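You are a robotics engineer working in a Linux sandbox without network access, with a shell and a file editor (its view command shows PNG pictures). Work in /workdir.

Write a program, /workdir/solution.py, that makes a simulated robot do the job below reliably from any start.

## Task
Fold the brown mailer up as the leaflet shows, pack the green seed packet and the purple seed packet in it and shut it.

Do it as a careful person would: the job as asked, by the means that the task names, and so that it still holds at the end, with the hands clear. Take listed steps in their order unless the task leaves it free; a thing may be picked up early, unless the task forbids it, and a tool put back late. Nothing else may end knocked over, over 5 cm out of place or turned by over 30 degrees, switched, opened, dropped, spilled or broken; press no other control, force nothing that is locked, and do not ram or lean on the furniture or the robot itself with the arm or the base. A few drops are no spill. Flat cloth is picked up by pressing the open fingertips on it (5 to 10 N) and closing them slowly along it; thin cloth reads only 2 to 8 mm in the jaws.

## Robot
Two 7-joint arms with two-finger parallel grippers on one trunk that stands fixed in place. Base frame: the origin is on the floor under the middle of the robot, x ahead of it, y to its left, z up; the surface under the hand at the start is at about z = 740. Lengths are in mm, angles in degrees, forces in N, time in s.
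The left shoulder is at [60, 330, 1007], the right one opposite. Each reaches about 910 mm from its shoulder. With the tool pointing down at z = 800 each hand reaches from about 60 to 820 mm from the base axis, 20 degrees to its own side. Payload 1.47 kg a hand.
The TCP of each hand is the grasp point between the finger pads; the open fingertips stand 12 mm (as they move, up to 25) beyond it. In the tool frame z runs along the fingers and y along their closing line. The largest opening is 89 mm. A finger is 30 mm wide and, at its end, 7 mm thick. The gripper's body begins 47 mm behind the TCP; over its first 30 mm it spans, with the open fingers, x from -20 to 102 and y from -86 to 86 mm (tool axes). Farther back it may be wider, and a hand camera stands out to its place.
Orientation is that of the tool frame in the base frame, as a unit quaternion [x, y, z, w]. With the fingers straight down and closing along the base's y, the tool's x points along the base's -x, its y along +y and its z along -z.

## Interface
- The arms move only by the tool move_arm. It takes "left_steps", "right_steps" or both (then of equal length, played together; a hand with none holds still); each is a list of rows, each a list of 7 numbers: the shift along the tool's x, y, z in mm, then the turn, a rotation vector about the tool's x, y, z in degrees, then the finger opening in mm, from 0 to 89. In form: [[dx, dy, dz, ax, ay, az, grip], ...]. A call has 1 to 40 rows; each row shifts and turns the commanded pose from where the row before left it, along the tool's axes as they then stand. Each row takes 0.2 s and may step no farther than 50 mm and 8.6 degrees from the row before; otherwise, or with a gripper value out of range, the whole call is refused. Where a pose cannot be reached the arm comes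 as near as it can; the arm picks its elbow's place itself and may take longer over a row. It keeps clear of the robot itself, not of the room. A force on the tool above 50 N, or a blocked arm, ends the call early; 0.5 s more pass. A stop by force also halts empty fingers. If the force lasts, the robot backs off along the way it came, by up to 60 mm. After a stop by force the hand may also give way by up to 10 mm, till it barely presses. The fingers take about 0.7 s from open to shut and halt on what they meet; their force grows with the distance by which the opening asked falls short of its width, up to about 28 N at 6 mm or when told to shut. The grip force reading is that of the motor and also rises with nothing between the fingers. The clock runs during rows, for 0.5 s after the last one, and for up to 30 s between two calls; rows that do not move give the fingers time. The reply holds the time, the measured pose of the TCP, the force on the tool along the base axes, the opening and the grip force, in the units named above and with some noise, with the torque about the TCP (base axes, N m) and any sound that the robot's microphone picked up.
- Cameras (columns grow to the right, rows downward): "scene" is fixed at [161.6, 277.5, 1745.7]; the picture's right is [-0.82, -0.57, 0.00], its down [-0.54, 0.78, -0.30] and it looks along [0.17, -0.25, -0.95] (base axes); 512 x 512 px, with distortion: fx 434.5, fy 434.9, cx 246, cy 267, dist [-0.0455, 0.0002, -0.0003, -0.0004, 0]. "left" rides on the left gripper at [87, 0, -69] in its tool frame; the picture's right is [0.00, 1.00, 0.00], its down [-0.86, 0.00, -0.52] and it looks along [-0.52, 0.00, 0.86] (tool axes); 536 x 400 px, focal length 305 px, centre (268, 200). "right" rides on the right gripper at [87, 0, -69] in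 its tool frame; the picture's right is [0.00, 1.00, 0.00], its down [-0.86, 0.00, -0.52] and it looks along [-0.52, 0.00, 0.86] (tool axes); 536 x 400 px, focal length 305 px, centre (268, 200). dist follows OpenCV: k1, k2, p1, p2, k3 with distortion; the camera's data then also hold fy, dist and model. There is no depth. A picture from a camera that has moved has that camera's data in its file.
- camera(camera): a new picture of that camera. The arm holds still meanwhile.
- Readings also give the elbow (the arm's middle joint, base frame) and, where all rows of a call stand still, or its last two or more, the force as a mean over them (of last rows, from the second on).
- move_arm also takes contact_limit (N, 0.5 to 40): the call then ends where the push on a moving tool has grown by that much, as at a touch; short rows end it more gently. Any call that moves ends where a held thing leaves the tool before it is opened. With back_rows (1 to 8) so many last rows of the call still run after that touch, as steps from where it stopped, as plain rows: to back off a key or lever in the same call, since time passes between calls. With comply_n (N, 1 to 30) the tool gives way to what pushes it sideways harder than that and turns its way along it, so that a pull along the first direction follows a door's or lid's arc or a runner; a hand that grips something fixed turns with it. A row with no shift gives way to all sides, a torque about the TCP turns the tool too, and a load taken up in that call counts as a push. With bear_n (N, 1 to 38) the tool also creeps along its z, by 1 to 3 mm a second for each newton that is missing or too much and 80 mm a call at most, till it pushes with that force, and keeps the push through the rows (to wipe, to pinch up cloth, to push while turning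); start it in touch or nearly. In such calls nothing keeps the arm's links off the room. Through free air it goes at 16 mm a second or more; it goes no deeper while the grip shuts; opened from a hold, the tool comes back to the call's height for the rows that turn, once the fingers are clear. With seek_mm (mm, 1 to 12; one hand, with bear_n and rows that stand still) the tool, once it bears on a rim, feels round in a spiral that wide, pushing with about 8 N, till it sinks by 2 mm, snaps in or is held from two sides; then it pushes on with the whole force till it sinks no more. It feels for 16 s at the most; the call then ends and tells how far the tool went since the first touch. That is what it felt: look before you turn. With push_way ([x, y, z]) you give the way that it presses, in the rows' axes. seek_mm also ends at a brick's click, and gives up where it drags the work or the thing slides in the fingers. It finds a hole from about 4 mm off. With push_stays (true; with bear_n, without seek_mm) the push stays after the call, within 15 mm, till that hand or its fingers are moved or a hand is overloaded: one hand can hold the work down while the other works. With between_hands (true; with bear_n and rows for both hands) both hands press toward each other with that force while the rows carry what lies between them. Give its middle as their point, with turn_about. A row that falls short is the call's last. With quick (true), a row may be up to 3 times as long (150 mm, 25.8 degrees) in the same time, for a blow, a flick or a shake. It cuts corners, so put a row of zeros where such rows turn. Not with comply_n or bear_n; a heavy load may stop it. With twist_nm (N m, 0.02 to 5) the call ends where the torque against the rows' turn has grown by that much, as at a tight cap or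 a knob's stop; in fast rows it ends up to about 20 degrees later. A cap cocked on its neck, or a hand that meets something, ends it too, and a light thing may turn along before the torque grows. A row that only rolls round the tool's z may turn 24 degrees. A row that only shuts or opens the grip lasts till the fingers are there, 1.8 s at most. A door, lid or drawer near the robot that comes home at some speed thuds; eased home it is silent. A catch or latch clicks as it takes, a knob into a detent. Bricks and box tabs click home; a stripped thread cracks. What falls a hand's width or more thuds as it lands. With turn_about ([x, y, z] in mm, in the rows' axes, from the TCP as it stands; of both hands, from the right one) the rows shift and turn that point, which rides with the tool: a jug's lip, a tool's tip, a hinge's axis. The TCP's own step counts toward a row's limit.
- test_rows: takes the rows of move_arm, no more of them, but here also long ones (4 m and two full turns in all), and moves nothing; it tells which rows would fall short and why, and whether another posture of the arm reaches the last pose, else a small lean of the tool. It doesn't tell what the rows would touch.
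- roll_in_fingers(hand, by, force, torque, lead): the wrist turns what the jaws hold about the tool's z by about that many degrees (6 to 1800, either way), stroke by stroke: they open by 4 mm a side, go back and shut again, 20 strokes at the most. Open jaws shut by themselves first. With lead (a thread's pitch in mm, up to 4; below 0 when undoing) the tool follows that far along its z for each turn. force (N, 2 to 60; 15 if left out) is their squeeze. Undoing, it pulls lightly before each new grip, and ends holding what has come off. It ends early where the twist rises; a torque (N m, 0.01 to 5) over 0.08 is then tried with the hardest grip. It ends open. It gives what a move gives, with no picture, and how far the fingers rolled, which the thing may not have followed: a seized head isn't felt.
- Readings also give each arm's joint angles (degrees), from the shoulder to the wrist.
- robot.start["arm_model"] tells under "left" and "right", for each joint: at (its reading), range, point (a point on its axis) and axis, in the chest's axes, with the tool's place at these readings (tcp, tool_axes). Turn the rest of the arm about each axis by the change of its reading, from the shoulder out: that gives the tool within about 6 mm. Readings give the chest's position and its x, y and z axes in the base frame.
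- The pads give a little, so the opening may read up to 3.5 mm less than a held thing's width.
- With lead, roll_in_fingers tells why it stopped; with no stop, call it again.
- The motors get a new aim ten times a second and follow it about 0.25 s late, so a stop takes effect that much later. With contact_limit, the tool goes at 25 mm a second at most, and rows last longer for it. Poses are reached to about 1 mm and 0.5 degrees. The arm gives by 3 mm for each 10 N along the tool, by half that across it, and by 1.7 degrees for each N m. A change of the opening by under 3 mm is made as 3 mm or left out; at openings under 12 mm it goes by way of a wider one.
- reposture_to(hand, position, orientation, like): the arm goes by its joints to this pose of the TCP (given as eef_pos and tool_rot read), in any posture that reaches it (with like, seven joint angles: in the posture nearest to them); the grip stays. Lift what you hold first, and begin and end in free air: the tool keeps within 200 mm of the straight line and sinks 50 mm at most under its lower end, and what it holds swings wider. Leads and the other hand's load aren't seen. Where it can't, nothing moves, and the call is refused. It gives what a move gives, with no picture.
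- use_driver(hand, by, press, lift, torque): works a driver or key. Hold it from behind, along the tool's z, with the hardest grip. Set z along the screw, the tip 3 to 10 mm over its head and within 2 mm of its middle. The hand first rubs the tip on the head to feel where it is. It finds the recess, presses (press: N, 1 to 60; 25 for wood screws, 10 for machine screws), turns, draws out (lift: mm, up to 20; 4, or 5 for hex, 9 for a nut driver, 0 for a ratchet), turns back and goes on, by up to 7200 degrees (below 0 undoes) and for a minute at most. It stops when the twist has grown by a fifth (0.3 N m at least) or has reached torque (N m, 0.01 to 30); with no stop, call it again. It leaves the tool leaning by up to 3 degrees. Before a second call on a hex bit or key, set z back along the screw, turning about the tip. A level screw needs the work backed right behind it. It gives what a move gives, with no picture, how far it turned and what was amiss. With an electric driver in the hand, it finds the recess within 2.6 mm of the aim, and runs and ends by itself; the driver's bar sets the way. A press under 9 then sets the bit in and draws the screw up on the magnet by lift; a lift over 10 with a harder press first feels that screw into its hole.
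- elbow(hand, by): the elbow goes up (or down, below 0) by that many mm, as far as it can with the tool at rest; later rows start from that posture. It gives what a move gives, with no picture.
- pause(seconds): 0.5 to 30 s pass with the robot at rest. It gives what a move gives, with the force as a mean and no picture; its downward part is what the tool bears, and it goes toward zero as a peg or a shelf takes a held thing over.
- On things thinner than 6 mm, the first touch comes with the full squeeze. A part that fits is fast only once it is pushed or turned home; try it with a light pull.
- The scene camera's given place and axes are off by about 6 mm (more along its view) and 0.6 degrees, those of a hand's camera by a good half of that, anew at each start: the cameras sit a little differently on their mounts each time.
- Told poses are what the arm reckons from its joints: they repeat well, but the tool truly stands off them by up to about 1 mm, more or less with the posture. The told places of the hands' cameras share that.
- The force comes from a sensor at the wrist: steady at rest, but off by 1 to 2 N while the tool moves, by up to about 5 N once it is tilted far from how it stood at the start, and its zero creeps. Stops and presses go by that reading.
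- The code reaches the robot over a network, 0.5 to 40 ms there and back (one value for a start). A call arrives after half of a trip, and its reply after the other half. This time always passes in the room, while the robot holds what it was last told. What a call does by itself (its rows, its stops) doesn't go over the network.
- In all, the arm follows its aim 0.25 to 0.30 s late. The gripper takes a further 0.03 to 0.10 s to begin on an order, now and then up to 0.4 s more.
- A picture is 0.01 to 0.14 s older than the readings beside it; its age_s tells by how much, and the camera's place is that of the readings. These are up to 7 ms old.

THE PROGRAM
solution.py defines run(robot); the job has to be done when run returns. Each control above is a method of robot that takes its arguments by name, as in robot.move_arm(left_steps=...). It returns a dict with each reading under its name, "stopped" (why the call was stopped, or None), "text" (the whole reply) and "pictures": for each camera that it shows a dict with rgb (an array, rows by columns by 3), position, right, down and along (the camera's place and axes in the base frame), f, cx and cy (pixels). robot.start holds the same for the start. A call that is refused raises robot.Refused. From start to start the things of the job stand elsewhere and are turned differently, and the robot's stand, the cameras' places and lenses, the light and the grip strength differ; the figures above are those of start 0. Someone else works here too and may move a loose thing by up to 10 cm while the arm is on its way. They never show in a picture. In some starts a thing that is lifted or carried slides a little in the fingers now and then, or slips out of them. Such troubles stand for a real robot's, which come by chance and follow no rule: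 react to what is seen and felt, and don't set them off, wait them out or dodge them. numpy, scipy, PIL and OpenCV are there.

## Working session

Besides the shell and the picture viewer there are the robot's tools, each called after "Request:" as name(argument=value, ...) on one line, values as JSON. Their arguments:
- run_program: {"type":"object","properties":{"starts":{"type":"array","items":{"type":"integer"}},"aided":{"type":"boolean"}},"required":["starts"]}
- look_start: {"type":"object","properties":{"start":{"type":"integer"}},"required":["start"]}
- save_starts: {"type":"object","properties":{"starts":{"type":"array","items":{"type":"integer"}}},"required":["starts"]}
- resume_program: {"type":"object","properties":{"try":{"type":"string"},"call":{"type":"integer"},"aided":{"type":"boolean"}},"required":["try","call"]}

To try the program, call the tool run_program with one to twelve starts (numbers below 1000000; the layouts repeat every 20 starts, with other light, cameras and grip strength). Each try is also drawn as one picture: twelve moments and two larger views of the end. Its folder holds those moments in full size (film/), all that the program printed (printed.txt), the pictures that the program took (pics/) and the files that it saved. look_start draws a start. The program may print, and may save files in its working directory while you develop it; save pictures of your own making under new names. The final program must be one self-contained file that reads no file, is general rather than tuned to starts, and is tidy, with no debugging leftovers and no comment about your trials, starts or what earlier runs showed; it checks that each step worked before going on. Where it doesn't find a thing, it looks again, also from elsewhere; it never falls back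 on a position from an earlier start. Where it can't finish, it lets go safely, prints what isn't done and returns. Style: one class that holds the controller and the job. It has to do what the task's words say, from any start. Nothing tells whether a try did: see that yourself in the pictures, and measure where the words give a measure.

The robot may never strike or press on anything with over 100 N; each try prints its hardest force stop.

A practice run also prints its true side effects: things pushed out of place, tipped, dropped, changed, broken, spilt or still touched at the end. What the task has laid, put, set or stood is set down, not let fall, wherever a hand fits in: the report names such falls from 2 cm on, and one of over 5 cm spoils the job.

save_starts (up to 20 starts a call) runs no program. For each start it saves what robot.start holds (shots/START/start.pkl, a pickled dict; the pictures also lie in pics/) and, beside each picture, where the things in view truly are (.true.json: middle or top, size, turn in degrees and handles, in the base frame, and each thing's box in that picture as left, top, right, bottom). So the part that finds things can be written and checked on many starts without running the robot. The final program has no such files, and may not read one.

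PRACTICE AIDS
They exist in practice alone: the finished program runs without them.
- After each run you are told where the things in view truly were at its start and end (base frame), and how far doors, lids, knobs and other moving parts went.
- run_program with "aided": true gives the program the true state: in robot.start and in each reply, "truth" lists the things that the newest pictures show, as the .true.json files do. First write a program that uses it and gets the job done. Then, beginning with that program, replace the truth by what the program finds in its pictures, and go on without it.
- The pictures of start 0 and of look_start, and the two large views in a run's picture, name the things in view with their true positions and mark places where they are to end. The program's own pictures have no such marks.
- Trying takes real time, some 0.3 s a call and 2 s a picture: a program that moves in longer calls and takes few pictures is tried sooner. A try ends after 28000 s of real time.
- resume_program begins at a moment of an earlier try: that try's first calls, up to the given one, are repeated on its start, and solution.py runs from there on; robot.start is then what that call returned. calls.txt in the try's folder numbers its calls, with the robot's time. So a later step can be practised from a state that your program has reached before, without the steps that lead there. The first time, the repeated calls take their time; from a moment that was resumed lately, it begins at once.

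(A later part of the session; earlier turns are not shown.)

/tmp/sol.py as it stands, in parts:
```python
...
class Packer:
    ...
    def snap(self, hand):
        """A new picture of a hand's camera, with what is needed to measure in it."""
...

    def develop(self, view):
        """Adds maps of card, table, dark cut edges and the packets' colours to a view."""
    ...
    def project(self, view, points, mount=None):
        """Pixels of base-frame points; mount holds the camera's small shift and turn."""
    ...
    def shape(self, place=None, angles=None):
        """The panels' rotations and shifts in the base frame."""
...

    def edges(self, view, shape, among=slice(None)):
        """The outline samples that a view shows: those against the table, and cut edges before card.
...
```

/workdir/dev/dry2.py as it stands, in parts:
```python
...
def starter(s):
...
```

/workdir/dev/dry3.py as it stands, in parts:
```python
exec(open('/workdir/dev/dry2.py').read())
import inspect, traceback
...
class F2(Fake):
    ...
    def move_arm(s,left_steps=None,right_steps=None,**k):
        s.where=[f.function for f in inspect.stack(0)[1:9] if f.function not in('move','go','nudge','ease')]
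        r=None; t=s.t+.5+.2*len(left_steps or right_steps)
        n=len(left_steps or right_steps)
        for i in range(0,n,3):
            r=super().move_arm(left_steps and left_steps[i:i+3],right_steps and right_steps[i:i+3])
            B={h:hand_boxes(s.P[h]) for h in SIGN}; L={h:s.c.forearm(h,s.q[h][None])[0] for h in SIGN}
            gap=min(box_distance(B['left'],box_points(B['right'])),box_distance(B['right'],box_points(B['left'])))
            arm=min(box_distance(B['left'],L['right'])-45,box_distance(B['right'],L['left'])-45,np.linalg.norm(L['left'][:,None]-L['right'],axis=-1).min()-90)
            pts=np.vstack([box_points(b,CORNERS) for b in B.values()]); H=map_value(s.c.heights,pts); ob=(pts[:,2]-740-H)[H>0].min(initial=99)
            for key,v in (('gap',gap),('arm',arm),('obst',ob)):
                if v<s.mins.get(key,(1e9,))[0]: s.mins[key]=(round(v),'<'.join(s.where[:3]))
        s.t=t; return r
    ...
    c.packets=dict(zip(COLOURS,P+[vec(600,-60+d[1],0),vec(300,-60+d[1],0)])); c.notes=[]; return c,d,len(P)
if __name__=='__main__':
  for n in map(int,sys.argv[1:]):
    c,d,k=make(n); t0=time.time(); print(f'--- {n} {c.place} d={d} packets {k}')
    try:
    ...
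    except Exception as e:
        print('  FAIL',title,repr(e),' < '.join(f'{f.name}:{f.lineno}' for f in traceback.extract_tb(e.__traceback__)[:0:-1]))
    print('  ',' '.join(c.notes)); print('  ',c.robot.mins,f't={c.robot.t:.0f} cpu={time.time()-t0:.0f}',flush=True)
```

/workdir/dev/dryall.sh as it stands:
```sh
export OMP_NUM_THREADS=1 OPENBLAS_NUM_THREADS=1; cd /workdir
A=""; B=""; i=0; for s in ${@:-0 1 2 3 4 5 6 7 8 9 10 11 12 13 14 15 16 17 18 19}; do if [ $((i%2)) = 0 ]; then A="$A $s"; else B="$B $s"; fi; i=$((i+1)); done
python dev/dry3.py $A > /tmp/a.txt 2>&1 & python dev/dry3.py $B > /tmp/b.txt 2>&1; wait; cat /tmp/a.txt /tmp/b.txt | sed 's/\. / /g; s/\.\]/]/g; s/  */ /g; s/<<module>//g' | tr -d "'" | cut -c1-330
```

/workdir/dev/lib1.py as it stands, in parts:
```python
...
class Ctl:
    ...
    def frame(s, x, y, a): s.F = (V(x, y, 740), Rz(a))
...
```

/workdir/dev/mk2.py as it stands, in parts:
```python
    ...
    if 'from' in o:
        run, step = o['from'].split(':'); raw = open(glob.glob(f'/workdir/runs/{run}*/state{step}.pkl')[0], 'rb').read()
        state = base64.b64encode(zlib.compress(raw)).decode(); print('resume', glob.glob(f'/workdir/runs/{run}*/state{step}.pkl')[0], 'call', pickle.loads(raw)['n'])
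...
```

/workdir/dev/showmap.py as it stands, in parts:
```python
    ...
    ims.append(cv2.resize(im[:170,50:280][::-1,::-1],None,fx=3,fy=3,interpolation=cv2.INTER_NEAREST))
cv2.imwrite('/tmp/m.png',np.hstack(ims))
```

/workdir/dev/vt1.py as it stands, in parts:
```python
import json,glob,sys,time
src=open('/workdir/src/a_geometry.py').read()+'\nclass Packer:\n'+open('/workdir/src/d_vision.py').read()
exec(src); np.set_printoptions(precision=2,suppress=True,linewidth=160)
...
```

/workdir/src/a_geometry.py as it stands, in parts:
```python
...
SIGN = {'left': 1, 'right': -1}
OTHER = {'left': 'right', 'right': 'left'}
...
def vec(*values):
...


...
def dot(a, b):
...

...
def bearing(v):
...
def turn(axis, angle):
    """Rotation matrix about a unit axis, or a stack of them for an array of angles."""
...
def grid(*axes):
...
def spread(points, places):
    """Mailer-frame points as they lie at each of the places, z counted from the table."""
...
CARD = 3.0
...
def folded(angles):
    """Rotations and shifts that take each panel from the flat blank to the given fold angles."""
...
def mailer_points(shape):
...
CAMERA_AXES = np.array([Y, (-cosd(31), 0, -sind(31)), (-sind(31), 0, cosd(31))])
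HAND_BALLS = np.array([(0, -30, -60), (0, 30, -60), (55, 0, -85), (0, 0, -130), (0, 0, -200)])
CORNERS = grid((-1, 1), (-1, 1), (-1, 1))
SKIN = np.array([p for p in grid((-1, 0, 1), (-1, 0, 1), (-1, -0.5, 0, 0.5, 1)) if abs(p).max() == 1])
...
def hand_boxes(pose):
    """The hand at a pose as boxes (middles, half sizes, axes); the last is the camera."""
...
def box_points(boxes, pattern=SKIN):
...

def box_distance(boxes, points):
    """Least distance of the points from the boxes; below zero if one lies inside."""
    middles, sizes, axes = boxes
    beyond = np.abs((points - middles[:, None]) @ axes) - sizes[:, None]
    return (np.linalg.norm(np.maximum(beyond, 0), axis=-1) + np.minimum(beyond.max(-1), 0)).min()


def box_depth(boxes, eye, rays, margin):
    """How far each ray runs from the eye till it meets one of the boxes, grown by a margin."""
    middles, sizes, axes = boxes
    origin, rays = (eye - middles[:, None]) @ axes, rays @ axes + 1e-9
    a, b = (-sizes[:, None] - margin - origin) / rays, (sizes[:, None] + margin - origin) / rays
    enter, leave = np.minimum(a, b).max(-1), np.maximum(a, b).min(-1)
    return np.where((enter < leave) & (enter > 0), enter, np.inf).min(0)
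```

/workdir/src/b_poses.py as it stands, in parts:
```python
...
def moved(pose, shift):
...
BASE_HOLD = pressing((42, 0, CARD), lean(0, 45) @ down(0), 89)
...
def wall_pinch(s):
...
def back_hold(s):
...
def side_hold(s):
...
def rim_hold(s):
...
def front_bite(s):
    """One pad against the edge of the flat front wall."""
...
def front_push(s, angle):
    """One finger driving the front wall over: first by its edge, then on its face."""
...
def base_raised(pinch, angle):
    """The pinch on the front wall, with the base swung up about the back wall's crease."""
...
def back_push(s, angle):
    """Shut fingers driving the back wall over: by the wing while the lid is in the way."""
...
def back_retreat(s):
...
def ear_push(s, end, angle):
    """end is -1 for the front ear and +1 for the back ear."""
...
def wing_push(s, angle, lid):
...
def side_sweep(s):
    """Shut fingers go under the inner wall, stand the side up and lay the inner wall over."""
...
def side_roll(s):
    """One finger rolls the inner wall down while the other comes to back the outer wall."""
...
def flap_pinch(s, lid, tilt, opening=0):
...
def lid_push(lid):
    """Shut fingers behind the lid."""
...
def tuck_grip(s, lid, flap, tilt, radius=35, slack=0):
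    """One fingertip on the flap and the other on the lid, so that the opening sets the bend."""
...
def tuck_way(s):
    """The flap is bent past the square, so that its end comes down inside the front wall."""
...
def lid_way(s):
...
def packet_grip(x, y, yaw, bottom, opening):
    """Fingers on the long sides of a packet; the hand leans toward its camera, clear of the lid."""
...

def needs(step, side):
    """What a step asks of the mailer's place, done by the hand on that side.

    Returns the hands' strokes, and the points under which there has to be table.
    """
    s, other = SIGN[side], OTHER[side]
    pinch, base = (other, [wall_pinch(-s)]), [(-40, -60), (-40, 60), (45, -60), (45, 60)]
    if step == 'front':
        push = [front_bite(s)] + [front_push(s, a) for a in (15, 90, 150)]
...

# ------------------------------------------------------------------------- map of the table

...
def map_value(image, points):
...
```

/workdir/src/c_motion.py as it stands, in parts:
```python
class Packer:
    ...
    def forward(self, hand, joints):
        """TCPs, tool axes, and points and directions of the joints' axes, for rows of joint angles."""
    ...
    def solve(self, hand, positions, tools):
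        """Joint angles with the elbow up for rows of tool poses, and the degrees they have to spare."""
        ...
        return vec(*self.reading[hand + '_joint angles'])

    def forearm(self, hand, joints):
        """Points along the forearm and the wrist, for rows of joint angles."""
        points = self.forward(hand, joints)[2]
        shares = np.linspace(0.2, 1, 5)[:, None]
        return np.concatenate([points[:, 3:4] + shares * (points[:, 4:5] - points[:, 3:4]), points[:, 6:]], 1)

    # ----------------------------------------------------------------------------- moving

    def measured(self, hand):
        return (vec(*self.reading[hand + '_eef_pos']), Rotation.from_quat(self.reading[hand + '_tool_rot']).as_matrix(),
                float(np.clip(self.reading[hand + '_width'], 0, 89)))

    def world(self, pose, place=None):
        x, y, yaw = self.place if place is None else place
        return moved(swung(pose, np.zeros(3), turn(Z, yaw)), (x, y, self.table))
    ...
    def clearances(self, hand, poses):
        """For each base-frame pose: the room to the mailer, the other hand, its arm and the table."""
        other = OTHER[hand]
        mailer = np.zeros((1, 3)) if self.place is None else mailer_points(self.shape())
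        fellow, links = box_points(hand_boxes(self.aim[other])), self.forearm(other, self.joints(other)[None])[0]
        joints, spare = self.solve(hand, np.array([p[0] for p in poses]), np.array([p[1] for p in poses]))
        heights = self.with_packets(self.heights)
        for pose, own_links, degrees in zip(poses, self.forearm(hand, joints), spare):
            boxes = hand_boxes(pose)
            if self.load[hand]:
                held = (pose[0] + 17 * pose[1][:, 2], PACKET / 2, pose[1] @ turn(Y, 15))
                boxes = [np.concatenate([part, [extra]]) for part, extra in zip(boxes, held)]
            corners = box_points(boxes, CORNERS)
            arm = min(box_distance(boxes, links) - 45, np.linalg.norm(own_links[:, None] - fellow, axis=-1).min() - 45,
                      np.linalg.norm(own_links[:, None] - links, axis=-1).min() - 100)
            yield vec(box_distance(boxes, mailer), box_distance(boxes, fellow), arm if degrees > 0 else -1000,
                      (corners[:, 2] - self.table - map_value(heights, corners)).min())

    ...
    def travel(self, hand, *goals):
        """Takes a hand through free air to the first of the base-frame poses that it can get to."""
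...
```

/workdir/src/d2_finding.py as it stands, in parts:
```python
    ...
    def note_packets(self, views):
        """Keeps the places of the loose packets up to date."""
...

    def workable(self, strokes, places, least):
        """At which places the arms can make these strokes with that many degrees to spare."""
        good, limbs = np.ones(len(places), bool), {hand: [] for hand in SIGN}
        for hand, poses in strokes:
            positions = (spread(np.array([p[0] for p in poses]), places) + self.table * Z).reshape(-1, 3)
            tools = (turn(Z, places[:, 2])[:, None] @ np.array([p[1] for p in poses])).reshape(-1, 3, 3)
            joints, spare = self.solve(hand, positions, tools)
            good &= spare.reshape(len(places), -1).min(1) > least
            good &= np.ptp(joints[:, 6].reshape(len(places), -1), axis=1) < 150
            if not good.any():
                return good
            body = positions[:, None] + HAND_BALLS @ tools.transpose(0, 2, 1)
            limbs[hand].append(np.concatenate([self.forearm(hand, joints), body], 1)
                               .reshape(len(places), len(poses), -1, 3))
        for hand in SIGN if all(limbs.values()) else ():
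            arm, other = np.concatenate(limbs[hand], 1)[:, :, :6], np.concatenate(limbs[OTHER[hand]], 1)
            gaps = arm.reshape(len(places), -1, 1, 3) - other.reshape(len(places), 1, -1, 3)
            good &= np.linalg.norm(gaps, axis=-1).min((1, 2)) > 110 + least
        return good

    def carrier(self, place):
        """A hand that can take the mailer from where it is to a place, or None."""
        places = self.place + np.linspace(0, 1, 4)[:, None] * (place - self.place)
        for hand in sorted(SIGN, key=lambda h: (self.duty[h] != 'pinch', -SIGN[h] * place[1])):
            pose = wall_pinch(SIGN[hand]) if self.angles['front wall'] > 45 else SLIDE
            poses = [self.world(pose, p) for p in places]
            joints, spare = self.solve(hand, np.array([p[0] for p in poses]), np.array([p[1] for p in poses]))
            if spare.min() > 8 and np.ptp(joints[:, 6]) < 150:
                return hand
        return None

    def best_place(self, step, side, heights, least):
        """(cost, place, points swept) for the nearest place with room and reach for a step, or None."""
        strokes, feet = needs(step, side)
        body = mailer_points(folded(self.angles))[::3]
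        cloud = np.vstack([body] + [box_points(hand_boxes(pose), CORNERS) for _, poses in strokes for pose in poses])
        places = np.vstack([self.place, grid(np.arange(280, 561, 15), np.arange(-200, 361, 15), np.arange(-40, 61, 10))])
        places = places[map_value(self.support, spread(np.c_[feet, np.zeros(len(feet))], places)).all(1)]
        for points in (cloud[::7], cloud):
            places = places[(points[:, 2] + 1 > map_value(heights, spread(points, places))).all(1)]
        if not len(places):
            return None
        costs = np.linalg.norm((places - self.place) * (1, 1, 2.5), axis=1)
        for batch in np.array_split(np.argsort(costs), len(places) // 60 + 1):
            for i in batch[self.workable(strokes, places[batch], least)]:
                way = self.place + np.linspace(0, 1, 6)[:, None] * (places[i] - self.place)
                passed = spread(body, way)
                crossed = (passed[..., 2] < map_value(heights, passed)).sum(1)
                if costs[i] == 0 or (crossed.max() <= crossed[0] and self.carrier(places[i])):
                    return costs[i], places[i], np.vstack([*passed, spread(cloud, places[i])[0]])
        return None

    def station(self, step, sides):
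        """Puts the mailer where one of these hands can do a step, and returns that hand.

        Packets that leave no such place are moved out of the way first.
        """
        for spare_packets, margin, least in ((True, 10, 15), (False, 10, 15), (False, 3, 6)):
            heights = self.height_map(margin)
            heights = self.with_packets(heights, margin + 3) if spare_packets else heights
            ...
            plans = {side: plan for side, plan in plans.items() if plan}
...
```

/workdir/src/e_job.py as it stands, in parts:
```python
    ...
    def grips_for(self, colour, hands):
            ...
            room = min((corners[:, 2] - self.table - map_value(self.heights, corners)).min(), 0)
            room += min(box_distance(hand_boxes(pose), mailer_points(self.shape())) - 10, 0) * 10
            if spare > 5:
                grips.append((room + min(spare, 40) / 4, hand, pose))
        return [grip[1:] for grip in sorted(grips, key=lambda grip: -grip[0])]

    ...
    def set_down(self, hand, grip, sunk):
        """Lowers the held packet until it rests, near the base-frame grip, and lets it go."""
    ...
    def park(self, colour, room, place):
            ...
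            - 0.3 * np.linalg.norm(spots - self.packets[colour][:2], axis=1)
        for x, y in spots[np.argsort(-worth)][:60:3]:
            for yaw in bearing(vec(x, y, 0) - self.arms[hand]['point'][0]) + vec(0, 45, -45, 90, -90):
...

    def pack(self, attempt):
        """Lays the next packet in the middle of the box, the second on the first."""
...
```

```bash
cd /workdir; python - <<'E'
p='src/a_geometry.py'; s=open(p).read()
s=s.replace("HAND_BALLS = np.array([(0, -30, -60), (0, 30, -60), (55, 0, -85), (0, 0, -130), (0, 0, -200)])\n","ARM_RADIUS = 42\n")
a=s.index('def box_distance(boxes, points):'); b=s.index('def box_depth(')
s=s[:a]+'''def box_distances(boxes, points):
    """Distance of each point from the nearest box; below zero inside one."""
    middles, sizes, axes = boxes
    beyond = np.abs((points.reshape(-1, 3) - middles[:, None]) @ axes) - sizes[:, None]
    distances = np.linalg.norm(np.maximum(beyond, 0), axis=-1) + np.minimum(beyond.max(-1), 0)
    return distances.min(0).reshape(points.shape[:-1])


def arm_room(boxes, links, other_boxes, other_links):
    """Room between each forearm and the other arm, the forearms given as points along them."""
    apart = np.linalg.norm(links[..., None, :] - other_links[..., None, :, :], axis=-1).min(-1) - ARM_RADIUS
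    return np.min([apart, box_distances(boxes, other_links), box_distances(other_boxes, links)], (0, -1)) - ARM_RADIUS


'''+s[b:]
open(p,'w').write(s)

p='src/b_poses.py'; s=open(p).read()
a=s.index('def needs(step, side):'); b=s.index('# ------------------------------------------------------------------------- map of the table')
s=s[:a]+'''def needs(step, s):
    """What a step asks of the mailer's place, done by the hand on the side s.

    Returns that hand's strokes, each with the pose of the hand that holds meanwhile, and the
    points under which there has to be table.
    """
    pinch, base = wall_pinch(-s), [(-40, -60), (-40, 60), (45, -60), (45, 60)]
    wing = [moved(wing_push(s, 0, 0), (14, 40 * s, 10)), wing_push(s, 165, 0)]
    if step == 'front':
        push = [moved(front_bite(s), 70 * Z), front_bite(s)] + [front_push(s, a) for a in (15, 90, 150)]
        return [(push, BASE_HOLD)], base + [(-120, 15 * s), (-120, 45 * s)]
    if step == 'back':
        swing = [base_raised(wall_pinch(s), a) for a in (0, 50, 100)]
        push = [back_push(s, a) for a in (25, 70, 110, 145)] + back_retreat(s)[1:]
        return ([(swing, back_hold(-s)), (swing[:1], side_hold(-s)), (push, side_hold(-s))],
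                base + [(-35, -175 * s), (35, -175 * s)])
    if step == 'ears':
        return [([ear_push(s, end, a) for end in (-1, 1) for a in (-50, 0, 165)], pinch)], base
    if step == 'side':
        sweep = side_sweep(s)
        return [([sweep[0], sweep[4], sweep[-1]], pinch), (side_roll(s)[::3], pinch)], base
    if step == 'wing':
        return [(wing, pinch)], base
    if step == 'lid':
        crease = [moved(flap_pinch(s, 0, 0, 40), 50 * Z), flap_pinch(s, -90, 30)]
        push = [moved(lid_push(-42), (12, 0, 70)), lid_push(70)]
        tuck = [tuck_grip(s, 30, 62, -20), tuck_way(s)[-1], lid_way(s)[-1]]
        return [(stroke, rim_hold(-s)) for stroke in (wing, crease, push, tuck)], base
    carry = [packet_grip(0, v, 180, z, 52) for v, z in ((165 * s, 25), (-12, 82), (0, CARD))]
    return [(carry, None)], base


'''+s[b:]
open(p,'w').write(s)

p='src/c_motion.py'; s=open(p).read()
a=s.index('        points = self.forward(hand, joints)[2]\n'); b=s.index('    # ----------------------------------------------------------------------------- moving')
s=s[:a]+'''        _, _, points, axes = self.forward(hand, joints)
        up = axes[:, 4:5] * np.sign(dot(axes[:, 4:5], points[:, 3:4] - points[:, 4:5]))[..., None]
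        return np.concatenate([points[:, 4:5] + np.arange(0, 301, 60)[:, None] * up, points[:, 6:]], 1)

'''+s[b:]
s=s.replace("fellow, links = box_points(hand_boxes(self.aim[other])), self.forearm(other, self.joints(other)[None])[0]",
"fellow, links = hand_boxes(self.aim[other]), self.forearm(other, self.joints(other)[None])[0]")
a=s.index("            arm = min(box_distance(boxes, links)"); b=s.index("                      (corners[:, 2] - self.table")
s=s[:a]+'''            yield vec(box_distances(boxes, mailer).min(), box_distances(boxes, box_points(fellow)).min(),
                      arm_room(boxes, own_links, fellow, links) if degrees > 0 else -1000,
'''+s[b:]
open(p,'w').write(s)

p='src/d2_finding.py'; s=open(p).read()
a=s.index("    def workable(self, strokes, places, least):"); b=s.index("    def carrier(self, place):")
s=s[:a]+'''    def postures(self, hand, poses, places):
        """For mailer-frame poses at each place: the degrees to spare, and the forearm in that frame."""
        turns, origins = turn(Z, places[:, 2])[:, None], places * (1, 1, 0) + self.table * Z
        positions = spread(np.array([p[0] for p in poses]), places) + self.table * Z
        joints, spare = self.solve(hand, positions.reshape(-1, 3),
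                                   (turns @ np.array([p[1] for p in poses])).reshape(-1, 3, 3))
        spare = spare.reshape(len(places), -1).min(1)
        spare[np.ptp(joints[:, 6].reshape(len(places), -1), axis=1) > 150] = -1
        links = self.forearm(hand, joints).reshape(len(places), len(poses), -1, 3)
        return spare, (links - origins[:, None, None]) @ turns

    def workable(self, hand, strokes, places, least):
        """Those places at which the arms can make the strokes, with so many degrees and mm to spare."""
        for poses, hold in strokes:
            if not len(places):
                break
            spare, links = self.postures(hand, poses, places)
            if hold:
                other_spare, other_links = self.postures(OTHER[hand], [hold], places)
                rooms = [arm_room(hand_boxes(pose), links[:, k], hand_boxes(hold), other_links[:, 0]) - 8
                         for k, pose in enumerate(poses)]
                spare = np.min([spare, other_spare, *rooms], axis=0)
            places = places[spare > least]
        return places

'''+s[b:]
a=s.index("        strokes, feet = needs(step, side)"); b=s.index("    def station(self, step, sides):")
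s=s[:a]+'''        def cost(places):
            return np.linalg.norm((places - self.place) * (1, 1, 2.5), axis=-1)

        strokes, feet = needs(step, SIGN[side])
        body = mailer_points(folded(self.angles))[::3]
        cloud = np.vstack([body] + [box_points(hand_boxes(pose), CORNERS)
                                    for poses, hold in strokes for pose in poses + [hold] if pose])
        places = np.vstack([self.place, grid(np.arange(280, 561, 15), np.arange(-200, 361, 15), np.arange(-40, 61, 10))])
        places = places[map_value(self.support, spread(np.c_[feet, np.zeros(len(feet))], places)).all(1)]
        for points in (cloud[::7], cloud):
            places = places[(points[:, 2] + 1 > map_value(heights, spread(points, places))).all(1)]
        for batch in np.array_split(places[np.argsort(cost(places))], len(places) // 60 + 1):
            for place in self.workable(side, strokes, batch, least):
                passed = spread(body, self.place + np.linspace(0, 1, 6)[:, None] * (place - self.place))
                crossed = (passed[..., 2] < map_value(heights, passed)).sum(1)
                if cost(place) == 0 or (crossed.max() <= crossed[0] and self.carrier(place)):
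                    return cost(place), place, np.vstack([*passed, spread(cloud, place)[0]])
        return None

'''+s[b:]
open(p,'w').write(s)
p='src/e_job.py'; s=open(p).read()
s=s.replace("box_distance(hand_boxes(pose), mailer_points(self.shape())) - 10","box_distances(hand_boxes(pose), mailer_points(self.shape())).min() - 10")
open(p,'w').write(s)
p='dev/dry3.py'; s=open(p).read()
s=s.replace("gap=min(box_distance(B['left'],box_points(B['right'])),box_distance(B['right'],box_points(B['left'])))","gap=min(box_distances(B['left'],box_points(B['right'])).min(),box_distances(B['right'],box_points(B['left'])).min())")
s=s.replace("arm=min(box_distance(B['left'],L['right'])-45,box_distance(B['right'],L['left'])-45,np.linalg.norm(L['left'][:,None]-L['right'],axis=-1).min()-90)","arm=arm_room(B['left'],L['left'],B['right'],L['right'])")
s=s.replace("if f.function not in('move','go','nudge','ease')]","if f.function not in('move','go','nudge','ease','travel','<module>')]")
s=s.replace("print('  ',c.robot.mins,f't={c.robot.t:.0f} cpu={time.time()-t0:.0f}',flush=True)","print('  ',{k:v for k,v in c.robot.mins.items() if v[0]<{'gap':5,'arm':10,'obst':-10}[k]},f't={c.robot.t:.0f} cpu={time.time()-t0:.0f}',flush=True)")
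s=s.replace("print('  ',' '.join(c.notes));","print('  ',' '.join(c.notes).replace('bring',''),end='');").replace("print(f'--- {n} {c.place} d={d} packets {k}')","print(f'--- {n} {c.place}',end='')")
s=s.replace("print('  FAIL',title,repr(e),","print('  FAIL',title,str(e),")
open(p,'w').write(s)
E
bash dev/dryall.sh 7 0 1 15 17 19 12 3
```

```text
--- 7 [341 143 2] front:r [355 175 0]r back:r [370 190 0]r ears:l [400 235 0]r ears:r side:r [415 160 20]l side:l [430 175 20]r pack:r pack:r [400 115 20]l lid:r wing:l lid:r {} t=694 cpu=24
--- 1 [348 59 -11] front:r back:l ears:r PARK[ 435 -174 238]->[ 285 -320 -160.9] [415 55 0]l ears:l side:r [415 -50 10]l side:l [415 -5 -20]l pack:r pack:r [430 -50 -10]l lid:l wing:r lid:l {obst: (-34, pick<pack)} t=696 cpu=28
--- 17 [439 147 60] [445 205 20]l front:r PARK[397 -29 76]->[ 360 -185 -59.8] [430 190 10]l back:l ears:r [430 145 0]l ears:l [430 145 20]r side:l [430 145 10]r side:r [430 160 10]l pack:r pack:r [400 115 20]l lid:r wing:l lid:r {} t=723 cpu=23
--- 12 [486 199 -30] from [ 332.9 -575.7 330 ] [-18.5 -38.1 0 133.2 -0 84.9 -18.5] to [-71.1 -30 83.9] (array([[62.8, 47.9, 0 , 70.2, -2.8, 62.5, 14.1]]), array([48.2])) [527.8 495.5 468.4 217.9] [68.8 54.2 25.3 71.7] other [39.9 -0 14.1] {left: press, right: None}
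 FAIL fold the front wall up the right hand finds no free way travel:778 < travel:39 < fold_front:1337
 [445 235 -40]l front:r {} t=26 cpu=2
--- 0 [304 152 -1] [325 145 0]l front:r [355 175 0]r back:r [370 175 0]r ears:l [385 175 0]r ears:r [400 220 0]l side:r [415 160 20]l side:l [430 175 20]r pack:r pack:r [400 115 20]l lid:r wing:l lid:r {} t=718 cpu=25
--- 15 [470 44 61] from [-114 -178.8 56.5] [ 65.4 32.7 0 101.6 -19.9 49.1 -70.1] to [-185.7 -333.8 56.5] (array([[ 73.1, 71.5, 0 , 33.2, -15.3, 77.1, -81.1]]), array([11.2])) [ 29.5 115.4 174.4 31.9] [147.1 6.7 63.1 31.9] other [-209 -413.4 330 ] {left: None, right: None}
 FAIL fold the back wall up the left hand finds no free way travel:778 < travel:39 < park:1593 < park:46 < station:1072 < station:45 < fold_back:1377
 [385 40 20]l front:l {} t=103 cpu=6
--- 19 [499 180 42] [475 205 20]l front:r [460 205 0]l back:l ears:r ears:l [460 205 30]r side:l [460 220 20]r side:r pack:r pack:r [400 115 20]l lid:r wing:l lid:r {} t=679 cpu=23
--- 3 [352 25 36] [355 25 20]l front:l [355 40 20]r back:r [400 -5 20]r ears:l [415 -5 0]r ears:r [415 10 -10]l side:r [415 -50 10]l side:l [415 -5 -20]l pack:r pack:r [445 -35 -10]l lid:l wing:r lid:l {obst: (-35, pick<pack)} t=693 cpu=27
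```

```bash
cd /workdir; python - <<'E'
p='src/d2_finding.py'; s=open(p).read()
s=s.replace("hand_boxes(hold), other_links[:, 0]) - 8\n","hand_boxes(hold), other_links[:, 0]) / 2 - 2\n")
open(p,'w').write(s)
p='src/e_job.py'; s=open(p).read()
s=s.replace("grips.append((room + min(spare, 40) / 4, hand, pose))","far = np.linalg.norm(pose[0] - self.arms[hand]['point'][0])\n                grips.append((room + min(spare, 30) - far / 10, hand, pose))")
a=s.index("        for x, y in spots[np.argsort(-worth)][:60:3]:"); b=s.index("    def pack(self, attempt):")
s=s[:a]+'''        grips = [packet_grip(x, y, bearing(vec(x, y, 0) - self.arms[hand]['point'][0]) + aside, self.table + 6, 44)
                 for x, y in spots[np.argsort(-worth)][:90:3] for aside in (0, 45, -45, 90, -90)]
        goals = [moved(grip, 22 * Z) for grip, room in zip(grips, self.clearances(hand, grips)) if room.min() > 0]
        self.travel(hand, *goals[:20])
        self.set_down(hand, moved(self.aim[hand], -28 * Z), 10)
        self.packets[colour] = vec(*self.aim[hand][0][:2], bearing(self.aim[hand][1][:, 0]))
        self.note_packets([self.snap(hand)])

'''+s[b:]
open(p,'w').write(s)
E
bash dev/dryall.sh 15 12; python dev/mk2.py last=4
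```

```text
--- 15 [470 44 61] [415 40 10]l front:l PARK[ 344 -164 211]->[ 330.1 -329.2 88.9] [415 40 0]l back:l ears:r ears:l [385 40 10]r side:l side:r [385 70 -10]l pack:r pack:r [430 70 10]l lid:r wing:l lid:r {} t=693 cpu=36
--- 12 [486 199 -30] from [ 354.1 -577.5 330 ] [-18.5 -38.1 0 133.2 -0 84.9 -18.5] to [-71.1 -30 83.9] (array([[64.6, 49.7, 0 , 67 , -2.7, 63.9, 15.8]]), array([45])) [539.8 501.3 476.5 217.9] [68.8 54.2 37.2 71.7] other [39.9 -0 14.1] {left: press, right: None}
 FAIL fold the front wall up the right hand finds no free way travel:778 < travel:39 < fold_front:1337
 [430 250 -40]l front:r {} t=27 cpu=2
```

Request:
run_program(starts=[7,3], aided=true)

```text
start 7: the program ran to its end; ended at 487 s after 186 calls; force stops 0; side effects: seed box front is still touched; picture: runs/043_start7/film.png
truly, at the start (base frame, mm): brown mailer middle [341.0, 143.0, 741.0], turned -88.0 degrees; seed packet middle [246.0, -74.0, 749.0], turned -6.0 degrees; brown mailer inside top [345.0, 143.0, 743.0], turned -88.0 degrees; seed packet middle [463.0, -40.0, 749.0], turned -101.0 degrees; drive brush middle [436.0, -173.0, 769.0], turned -90.0 degrees; brown mailer left back ear middle [416.0, 242.0, 741.0], turned to 0.0 degrees (shut 90.0, open 0.0); brown mailer left lid wing middle [495.0, 238.0, 741.0], turned to 0.0 degrees (shut 90.0, open 0.0); brown mailer left wall top middle [336.0, 286.0, 741.0], turned to -0.0 degrees (shut 90.0, open 0.0); brown mailer left inner wall middle [335.0, 319.0, 741.0], turned to -0.0 degrees (shut 90.0, open 0.0); brown mailer left outer wall middle [337.0, 252.0, 741.0], turned to -0.0 degrees (shut 90.0, open 0.0); short brush middle [420.0, -241.0, 769.0], turned -90.0 degrees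; divider middle [395.0, 511.0, 789.0], turned 0.0 degrees; roller rest middle [420.0, -206.0, 747.0], turned -90.0 degrees; brown mailer back wall middle [421.0, 146.0, 741.0], turned to -0.0 degrees (shut 90.0, open 0.0); brown mailer lid middle [499.0, 149.0, 741.0], turned to -0.0 degrees (shut 90.0, open 0.0); brown mailer right inner wall middle [348.0, -33.0, 741.0], turned to -0.0 degrees (shut 90.0, open 0.0)
truly, at the end (base frame, mm): brown mailer middle [377.0, 190.0, 742.0], turned -89.0 degrees; seed packet middle [246.0, -74.0, 749.0], turned -6.0 degrees; brown mailer inside top [381.0, 190.0, 743.0], turned -89.0 degrees; brown mailer front wall middle [327.0, 190.0, 772.0], turned to 89.8 degrees (shut 90.0, open 0.0); brown mailer right front ear middle [324.0, 94.0, 771.0], turned to -13.3 degrees (shut 90.0, open 0.0); brown mailer right outer wall middle [378.0, 81.0, 742.0], turned to 0.0 degrees (shut 90.0, open 0.0); brown mailer back wall middle [434.0, 191.0, 771.0], turned to 73.8 degrees (shut 90.0, open 0.0); brown mailer right wall top middle [378.0, 47.0, 742.0], turned to -0.1 degrees (shut 90.0, open 0.0); brown mailer right back ear middle [437.0, 95.0, 769.0], turned to -6.9 degrees (shut 90.0, open 0.0); brown mailer left front ear middle [348.0, 264.0, 771.0], turned to 90.8 degrees (shut 90.0, open 0.0); brown mailer tuck flap middle [476.0, 191.0, 917.0], turned to 0.0 degrees (shut 90.0, open 0.0); brown mailer right inner wall middle [379.0, 14.0, 742.0], turned to 0.1 degrees (shut 90.0, open 0.0); brown mailer right lid wing middle [456.0, 102.0, 846.0], turned to 1.0 degrees (shut 90.0, open 0.0); brown mailer left back ear middle [412.0, 264.0, 775.0], turned to 95.4 degrees (shut 90.0, open 0.0); brown mailer lid middle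 [455.0, 191.0, 846.0], turned to 0.4 degrees (shut 90.0, open 0.0); brown mailer left lid wing middle [454.0, 280.0, 846.0], turned to 0.6 degrees (shut 90.0, open 0.0)
truly, parts that move: brown mailer left back ear turns from 90 (shut) to 0 (open) degrees: 0 at the start, -18.7 to 159.8 on the way, 95.4 at the end; brown mailer left lid wing turns from 90 (shut) to 0 (open) degrees: 0 at the start, 0 to 1.4 on the way, 0.6 at the end; brown mailer left wall top turns from 90 (shut) to 0 (open) degrees: -0 at the start, -0.1 to -0 on the way, -0.1 at the end; brown mailer left inner wall turns from 90 (shut) to 0 (open) degrees: -0 at the start, -0.1 to -0 on the way, -0.1 at the end; brown mailer left outer wall turns from 90 (shut) to 0 (open) degrees: -0 at the start, -0 to 0.7 on the way, 0.1 at the end; brown mailer back wall turns from 90 (shut) to 0 (open) degrees: -0 at the start, -0 to 144.6 on the way, 73.8 at the end; brown mailer lid turns from 90 (shut) to 0 (open) degrees: -0 at the start, -0.8 to 2.8 on the way, 0.4 at the end; brown mailer right inner wall turns from 90 (shut) to 0 (open) degrees: -0 at the start, -0 to 1 on the way, 0.1 at the end
== 0 find the mailer call 0 t=0 cpu=0
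  calibrated table 740.0 [-1.5  2.4 -0.4 -0.1  0.1  0.4] [ 1.5 -2.5 -5.3  0.2 -0.   0.4] q=0.95 at [342.8 142.7   2.1] err [ 1.8 -0.3  0.1] 
  packets {'green': array([249.9, -73.8,  82.5]), 'purple': array([462.1, -42.6, 168.7])} white {'left': array([0.9, 0.9, 0.9]), 'right': array([0.9, 0.9, 0.9])}
== 1 fold the front wall up call 24 t=47 cpu=3
  [28] l sees q=0.73 at [344.  144.    1.8] err [ 3.   1.  -0.2] 
  [39] r sees q=0.91 at [343.3 141.1   2.1] err [ 0.3 -1.9  0.1] FW=-0/-0
  [50] r sees q=0.82 at [347.3 139.2   2.7] err [ 1.3 -2.8 -0.3] FW=14/19
  [60] r sees q=0.95 at [348.2 141.7   2.7] err [ 2.2 -1.3 -0.3] FW=88/88 RFE=-14/-13 LFE=-50/-13
== 2 fold the back wall up call 66 t=120 cpu=6
  [69] l sees q=0.84 at [345.2 143.2   2.8] err [ 1.2  0.2 -0.2] FW=88/88 LFE=-50/-13 BW=1/-0
  [71] l sees q=0.58 at [343.6 142.4   2.9] err [-0.4 -0.6 -0.1] LFE=-50/-13
  [78] r sees q=0.94 at [348.  141.9   3.1] err [ 1.  -0.1  0.1] LFE=-50/-13
  [95] r sees q=0.91 at [349.3 142.7   3. ] err [ 2.3 -1.3 -0. ] tilt 1 LFE=-50/-13 BW=34/30 L=-4/-1
  [107] l sees q=0.77 at [348.3 145.    3.3] err [1.3 1.  0.3] RIW=-3/1 L=-5/-1 LFE=-50/-13
  [118] l sees q=0.74 at [348.1 144.    3.4] err [1.1 0.  0.4] RIW=-3/1 RBE=-50/-7 BW=88/85
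  [129] let_go<fold_back: stopped=stopped in row 3 (right hand): the held thing left the tool; the commanded pose is now the measured one  
== 3 turn the first two ears in call 130 t=246 cpu=10
  [130] bring [348.1 144.    3.4] -> [370. 190.   0.] by left
  [138] r sees q=0.81 at [376.4 190.5   0.5] err [ 2.4  0.5 -0.5] LFE=-50/-13 LIW=-4/-0
  [150] l sees q=0.83 at [378.9 191.9   0.7] err [ 0.9 -0.1 -0.3] RBE=-50/-7 LFE=-14/-13 RIW=-4/0
  [162] l sees q=0.85 at [379.4 191.    1.1] err [2.4 0.  0.1] RBE=-50/-7 LFE=82/90 LBE=86/94 RIW=-4/0
  [174] l sees q=0.89 at [379.  190.1   1.1] err [2.  0.1 0.1] RBE=-50/-7 LFE=82/90 RIW=-4/0 LBE=84/94
  [186] l sees q=0.90 at [378.4 189.9   1. ] err [ 1.4 -0.1  0. ] RBE=-50/-7 LFE=84/91 RIW=-4/0 LBE=84/95
turn the first two ears in: the left front ear stands at 84 degrees only
     check:1323 < turn_ears_in:1446 < fold_ears:1426 [186]
too many failures

start 3: the program ran to its end; ended at 68 s after 35 calls; force stops 0; side effects: none; picture: runs/043_start3/film.png
truly, at the start (base frame, mm): brown mailer middle [352.0, 25.0, 741.0], turned -54.0 degrees; seed packet middle [311.0, -291.0, 749.0], turned 109.0 degrees; brown mailer inside top [355.0, 28.0, 743.0], turned -54.0 degrees; seed packet middle [497.0, -255.0, 749.0], turned 69.0 degrees; drive brush middle [436.0, -373.0, 769.0], turned -90.0 degrees; short brush middle [420.0, -441.0, 769.0], turned -90.0 degrees; roller rest middle [420.0, -406.0, 747.0], turned -90.0 degrees; brusher frame middle [457.0, -593.0, 791.0], turned -90.0 degrees; brusher leaflet middle [694.0, -593.0, 873.0], turned -90.0 degrees; brown mailer back wall middle [417.0, 72.0, 741.0], turned to -0.0 degrees (shut 90.0, open 0.0); brown mailer right back ear middle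 [472.0, -7.0, 741.0], turned to 0.0 degrees (shut 90.0, open 0.0); brown mailer right outer wall middle [416.0, -63.0, 741.0], turned to -0.0 degrees (shut 90.0, open 0.0); brown mailer left back ear middle [359.0, 149.0, 741.0], turned to 0.0 degrees (shut 90.0, open 0.0); brown mailer front wall middle [288.0, -21.0, 741.0], turned to 0.0 degrees (shut 90.0, open 0.0); brown mailer lid middle [480.0, 118.0, 741.0], turned to -0.0 degrees (shut 90.0, open 0.0); brown mailer left outer wall middle [288.0, 114.0, 741.0], turned to -0.0 degrees (shut 90.0, open 0.0)
truly, at the end (base frame, mm): brown mailer middle [352.0, 25.0, 742.0], turned -54.0 degrees; seed packet middle [311.0, -291.0, 749.0], turned 109.0 degrees; brown mailer inside top [355.0, 28.0, 743.0], turned -54.0 degrees; seed packet middle [497.0, -255.0, 749.0], turned 69.0 degrees; brown mailer left outer wall middle [288.0, 114.0, 742.0], turned to 0.0 degrees (shut 90.0, open 0.0); brown mailer left front ear middle [232.0, 58.0, 742.0], turned to 0.0 degrees (shut 90.0, open 0.0); brown mailer left wall top middle [268.0, 141.0, 742.0], turned to -0.0 degrees (shut 90.0, open 0.0); brown mailer front wall middle [288.0, -21.0, 742.0], turned to 0.0 degrees (shut 90.0, open 0.0); brown mailer left back ear middle [359.0, 149.0, 742.0], turned to 0.0 degrees (shut 90.0, open 0.0); brown mailer left inner wall middle [249.0, 168.0, 742.0], turned to -0.0 degrees (shut 90.0, open 0.0); brown mailer back wall middle [416.0, 72.0, 741.0], turned to 0.0 degrees (shut 90.0, open 0.0); brown mailer right front ear middle [345.0, -98.0, 742.0], turned to 0.0 degrees (shut 90.0, open 0.0); brown mailer right outer wall middle [416.0, -63.0, 742.0], turned to 0.0 degrees (shut 90.0, open 0.0); brown mailer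 left lid wing middle [427.0, 190.0, 742.0], turned to -0.0 degrees (shut 90.0, open 0.0); brown mailer lid middle [479.0, 118.0, 742.0], turned to 0.0 degrees (shut 90.0, open 0.0); brown mailer right back ear middle [472.0, -7.0, 742.0], turned to 0.0 degrees (shut 90.0, open 0.0)
truly, parts that move: brown mailer back wall turns from 90 (shut) to 0 (open) degrees: -0 at the start, -0 to -0 on the way, 0 at the end; brown mailer right back ear turns from 90 (shut) to 0 (open) degrees: 0 at the start, 0 to 0 on the way, 0 at the end; brown mailer right outer wall turns from 90 (shut) to 0 (open) degrees: -0 at the start, -0 to -0 on the way, 0 at the end; brown mailer left back ear turns from 90 (shut) to 0 (open) degrees: 0 at the start, 0 to 0 on the way, 0 at the end; brown mailer front wall turns from 90 (shut) to 0 (open) degrees: 0 at the start, 0 to 0 on the way, 0 at the end; brown mailer lid turns from 90 (shut) to 0 (open) degrees: -0 at the start, -0 to -0 on the way, 0 at the end; brown mailer left outer wall turns from 90 (shut) to 0 (open) degrees: -0 at the start, -0 to -0 on the way, 0 at the end; brown mailer right inner wall turns from 90 (shut) to 0 (open) degrees: -0 at the start, -0 to -0 on the way, -0 at the end
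== 0 find the mailer call 0 t=0 cpu=0
  calibrated table 740.0 [ 2.  -3.8  1.7  0.2 -0.   0.3] [-5.9  1.3  4.3 -0.3  0.2 -0.5] q=0.97 at [353.1  25.5  36. ] err [ 1.1  0.5 -0. ] 
  packets {'green': array([ 310.5, -291. ,   20.2]), 'purple': array([ 495.4, -255.1,  157.6])} white {'left': array([1. , 0.9, 0.9]), 'right': array([1. , 0.9, 0.9])}
== 1 fold the front wall up call 23 t=47 cpu=3
  [23] bring [353.1  25.5  36. ] -> [355.  25.  20.] by left
  [26] l sees q=0.93 at [350.6  25.3  35.7] err [-1.4  0.3 -0.3] 
  [35] l sees q=0.96 at [351.3  25.6  35.8] err [-0.7  0.6 -0.2] 
fold the front wall up: the mailer did not follow the hand
     bring:1311 < bring:1848 < station:1074 < fold_front:1331 [35]
too many failures
```

```bash
cd /workdir; cat > dev/vis.py <<'E'
"""vis.py RUN N [N...] [crop=..]: overlays (green truth, red state before) on saved pictures"""
exec(open('/workdir/dev/dry2.py').read())
def records(run):
    d=glob.glob(f'/workdir/runs/{run}')[0]; R=pickle.load(open(d+'/seen.pkl','rb'))
    files=sorted(f for f in glob.glob(d+'/pics/*.png') if '000_' not in f); byn={int(f.split('/')[-1].split('_')[0]):f for f in files}
    for r in R: r['file']=byn.get(r['n']) or byn.get(r['n']+1)
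    return {r['n']:r for r in R}
C=starter(0)
def load(r):
    for k in ('place','angles','mount','white','table','packets','packed','load'): setattr(C,k,pickle.loads(pickle.dumps(r[k])))
    d=json.load(open(r['file'][:-4]+'.json'))
    return C.develop(dict(d,rgb=cv2.imread(r['file'])[...,::-1],hand=r['hand'],hands=r['hands'],axes=np.array([d['right'],d['down'],d['along']])))
def true_state(r):
    t=r['truth']; return (t['place'] if t['place'] is not None else r['place']), {**r['angles'],**t['angles']}
def draw(v,states,k=3,crop=None):
    im=cv2.resize(np.ascontiguousarray(v['rgb'][...,::-1]),None,fx=k,fy=k,interpolation=cv2.INTER_CUBIC)
    for (place,angles),col in states:
        _,_,px,n,free=C.edges(v,C.shape(place,angles))
        for p,f in zip(px,free): cv2.circle(im,tuple(np.int32((p+.5)*k)),2,col if f else tuple(255 if i==0 else c for i,c in enumerate(col)),-1)
    if crop is not None:
        p=C.project(v,C.world((vec(*crop[:3]),np.eye(3),0),states[0][0][0])[0])*k; h=int(crop[3]*k)
        im=cv2.getRectSubPix(im,(2*h,2*h),tuple(map(float,p)))
    return im
if __name__=='__main__':
    o=dict(a.split('=') for a in sys.argv[2:] if '=' in a); R=records(sys.argv[1]); ims=[]
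    for n in [int(a) for a in sys.argv[2:] if '=' not in a]:
        v=load(R[n]); crop=eval(o['crop']) if 'crop' in o else None; k=float(o.get('k',3 if crop else 1.4))
        ims.append(draw(v,[(true_state(R[n]),(0,255,0))],k,crop))
        if 'raw' in o: ims.append(draw(v,[(true_state(R[n]),(0,255,0))][:1] and [((true_state(R[n])[0],true_state(R[n])[1]),(0,255,0))],k,crop) if 0 else cv2.getRectSubPix(cv2.resize(np.ascontiguousarray(v['rgb'][...,::-1]),None,fx=k,fy=k,interpolation=cv2.INTER_CUBIC),ims[-1].shape[1::-1],tuple(map(float,C.project(v,C.world((vec(*crop[:3]),np.eye(3),0),true_state(R[n])[0])[0])*k))))
    cols=int(o.get('cols',2)); ims+= [ims[0]*0]*(-len(ims)%cols)
    cv2.imwrite('/tmp/m.png',np.vstack([np.hstack(ims[i:i+cols]) for i in range(0,len(ims),cols)]))
E
ls runs/043_start7/pics | grep png | tr '\n' ' '; tail -3 runs/043_start7/calls.txt; python dev/vis.py 043_start7 186 118 "crop=(0,40,30,110)" raw=1 k=3
```

```text
000_left.png 000_right.png 000_scene.png 006_right.png 009_right.png 011_left.png 013_left.png 017_left.png 021_left.png 026_right.png 029_right.png 035_left.png 049_right.png 062_right.png 075_right.png 085_left.png 088_left.png 096_right.png 116_right.png 130_left.png 143_left.png 165_right.png 178_left.png 193_left.png 208_left.png 222_left.png 184 482.8 s move_arm
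185 487.4 s move_arm
186 487.4 s cameraTraceback (most recent call last):
  File "/workdir/dev/vis.py", line 27, in <module>
    v=load(R[n]); crop=eval(o['crop']) if 'crop' in o else None; k=float(o.get('k',3 if crop else 1.4))
  File "/workdir/dev/vis.py", line 11, in load
    d=json.load(open(r['file'][:-4]+'.json'))
                     ~~~~~~~~~^^^^^
TypeError: 'NoneType' object is not subscriptable
```

View /tmp/m.png

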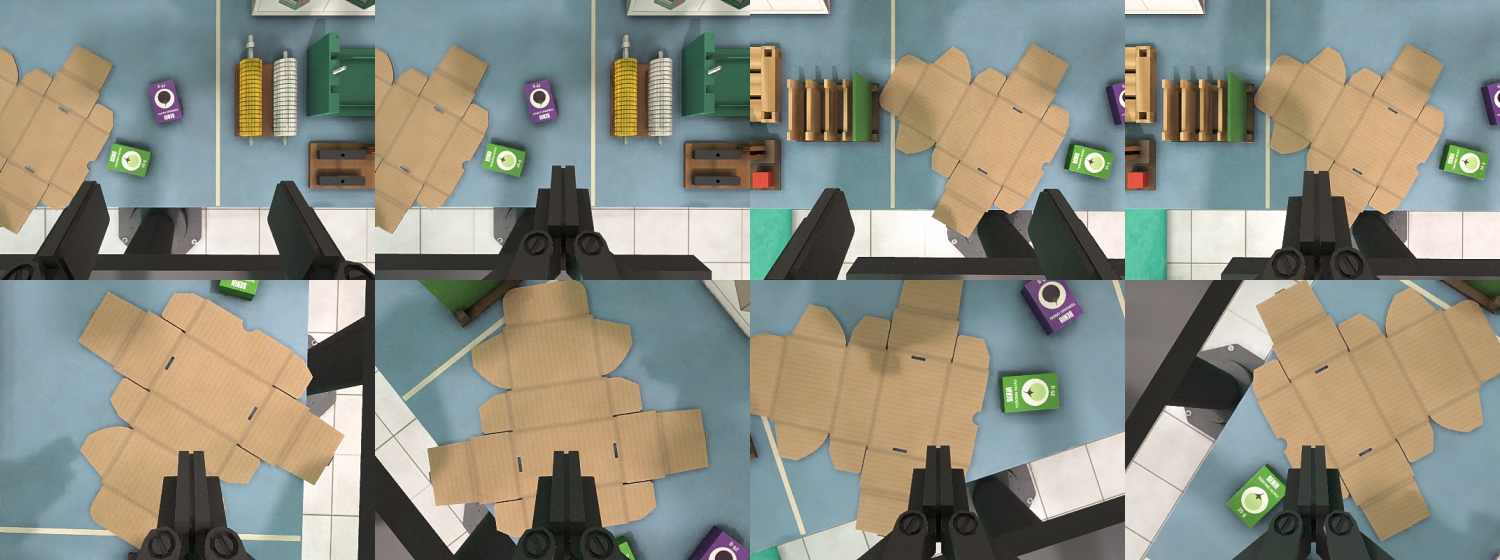

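```bash
cd /workdir; python - <<'E'
p='dev/vis.py'; s=open(p).read()
s=s.replace("    for r in R: r['file']=byn.get(r['n']) or byn.get(r['n']+1)\n","    files=[byn[k] for k in sorted(byn)]\n    for r,f in zip(R,files[-len(R):]): r['file']=f\n")
s=s.replace("if '000_' not in f)","if '/000_' not in f)")
open(p,'w').write(s)
E
python dev/vis.py 043_start7 186 118 "crop=(0,40,30,110)" raw=1 k=3
```

```text
(no output)
```

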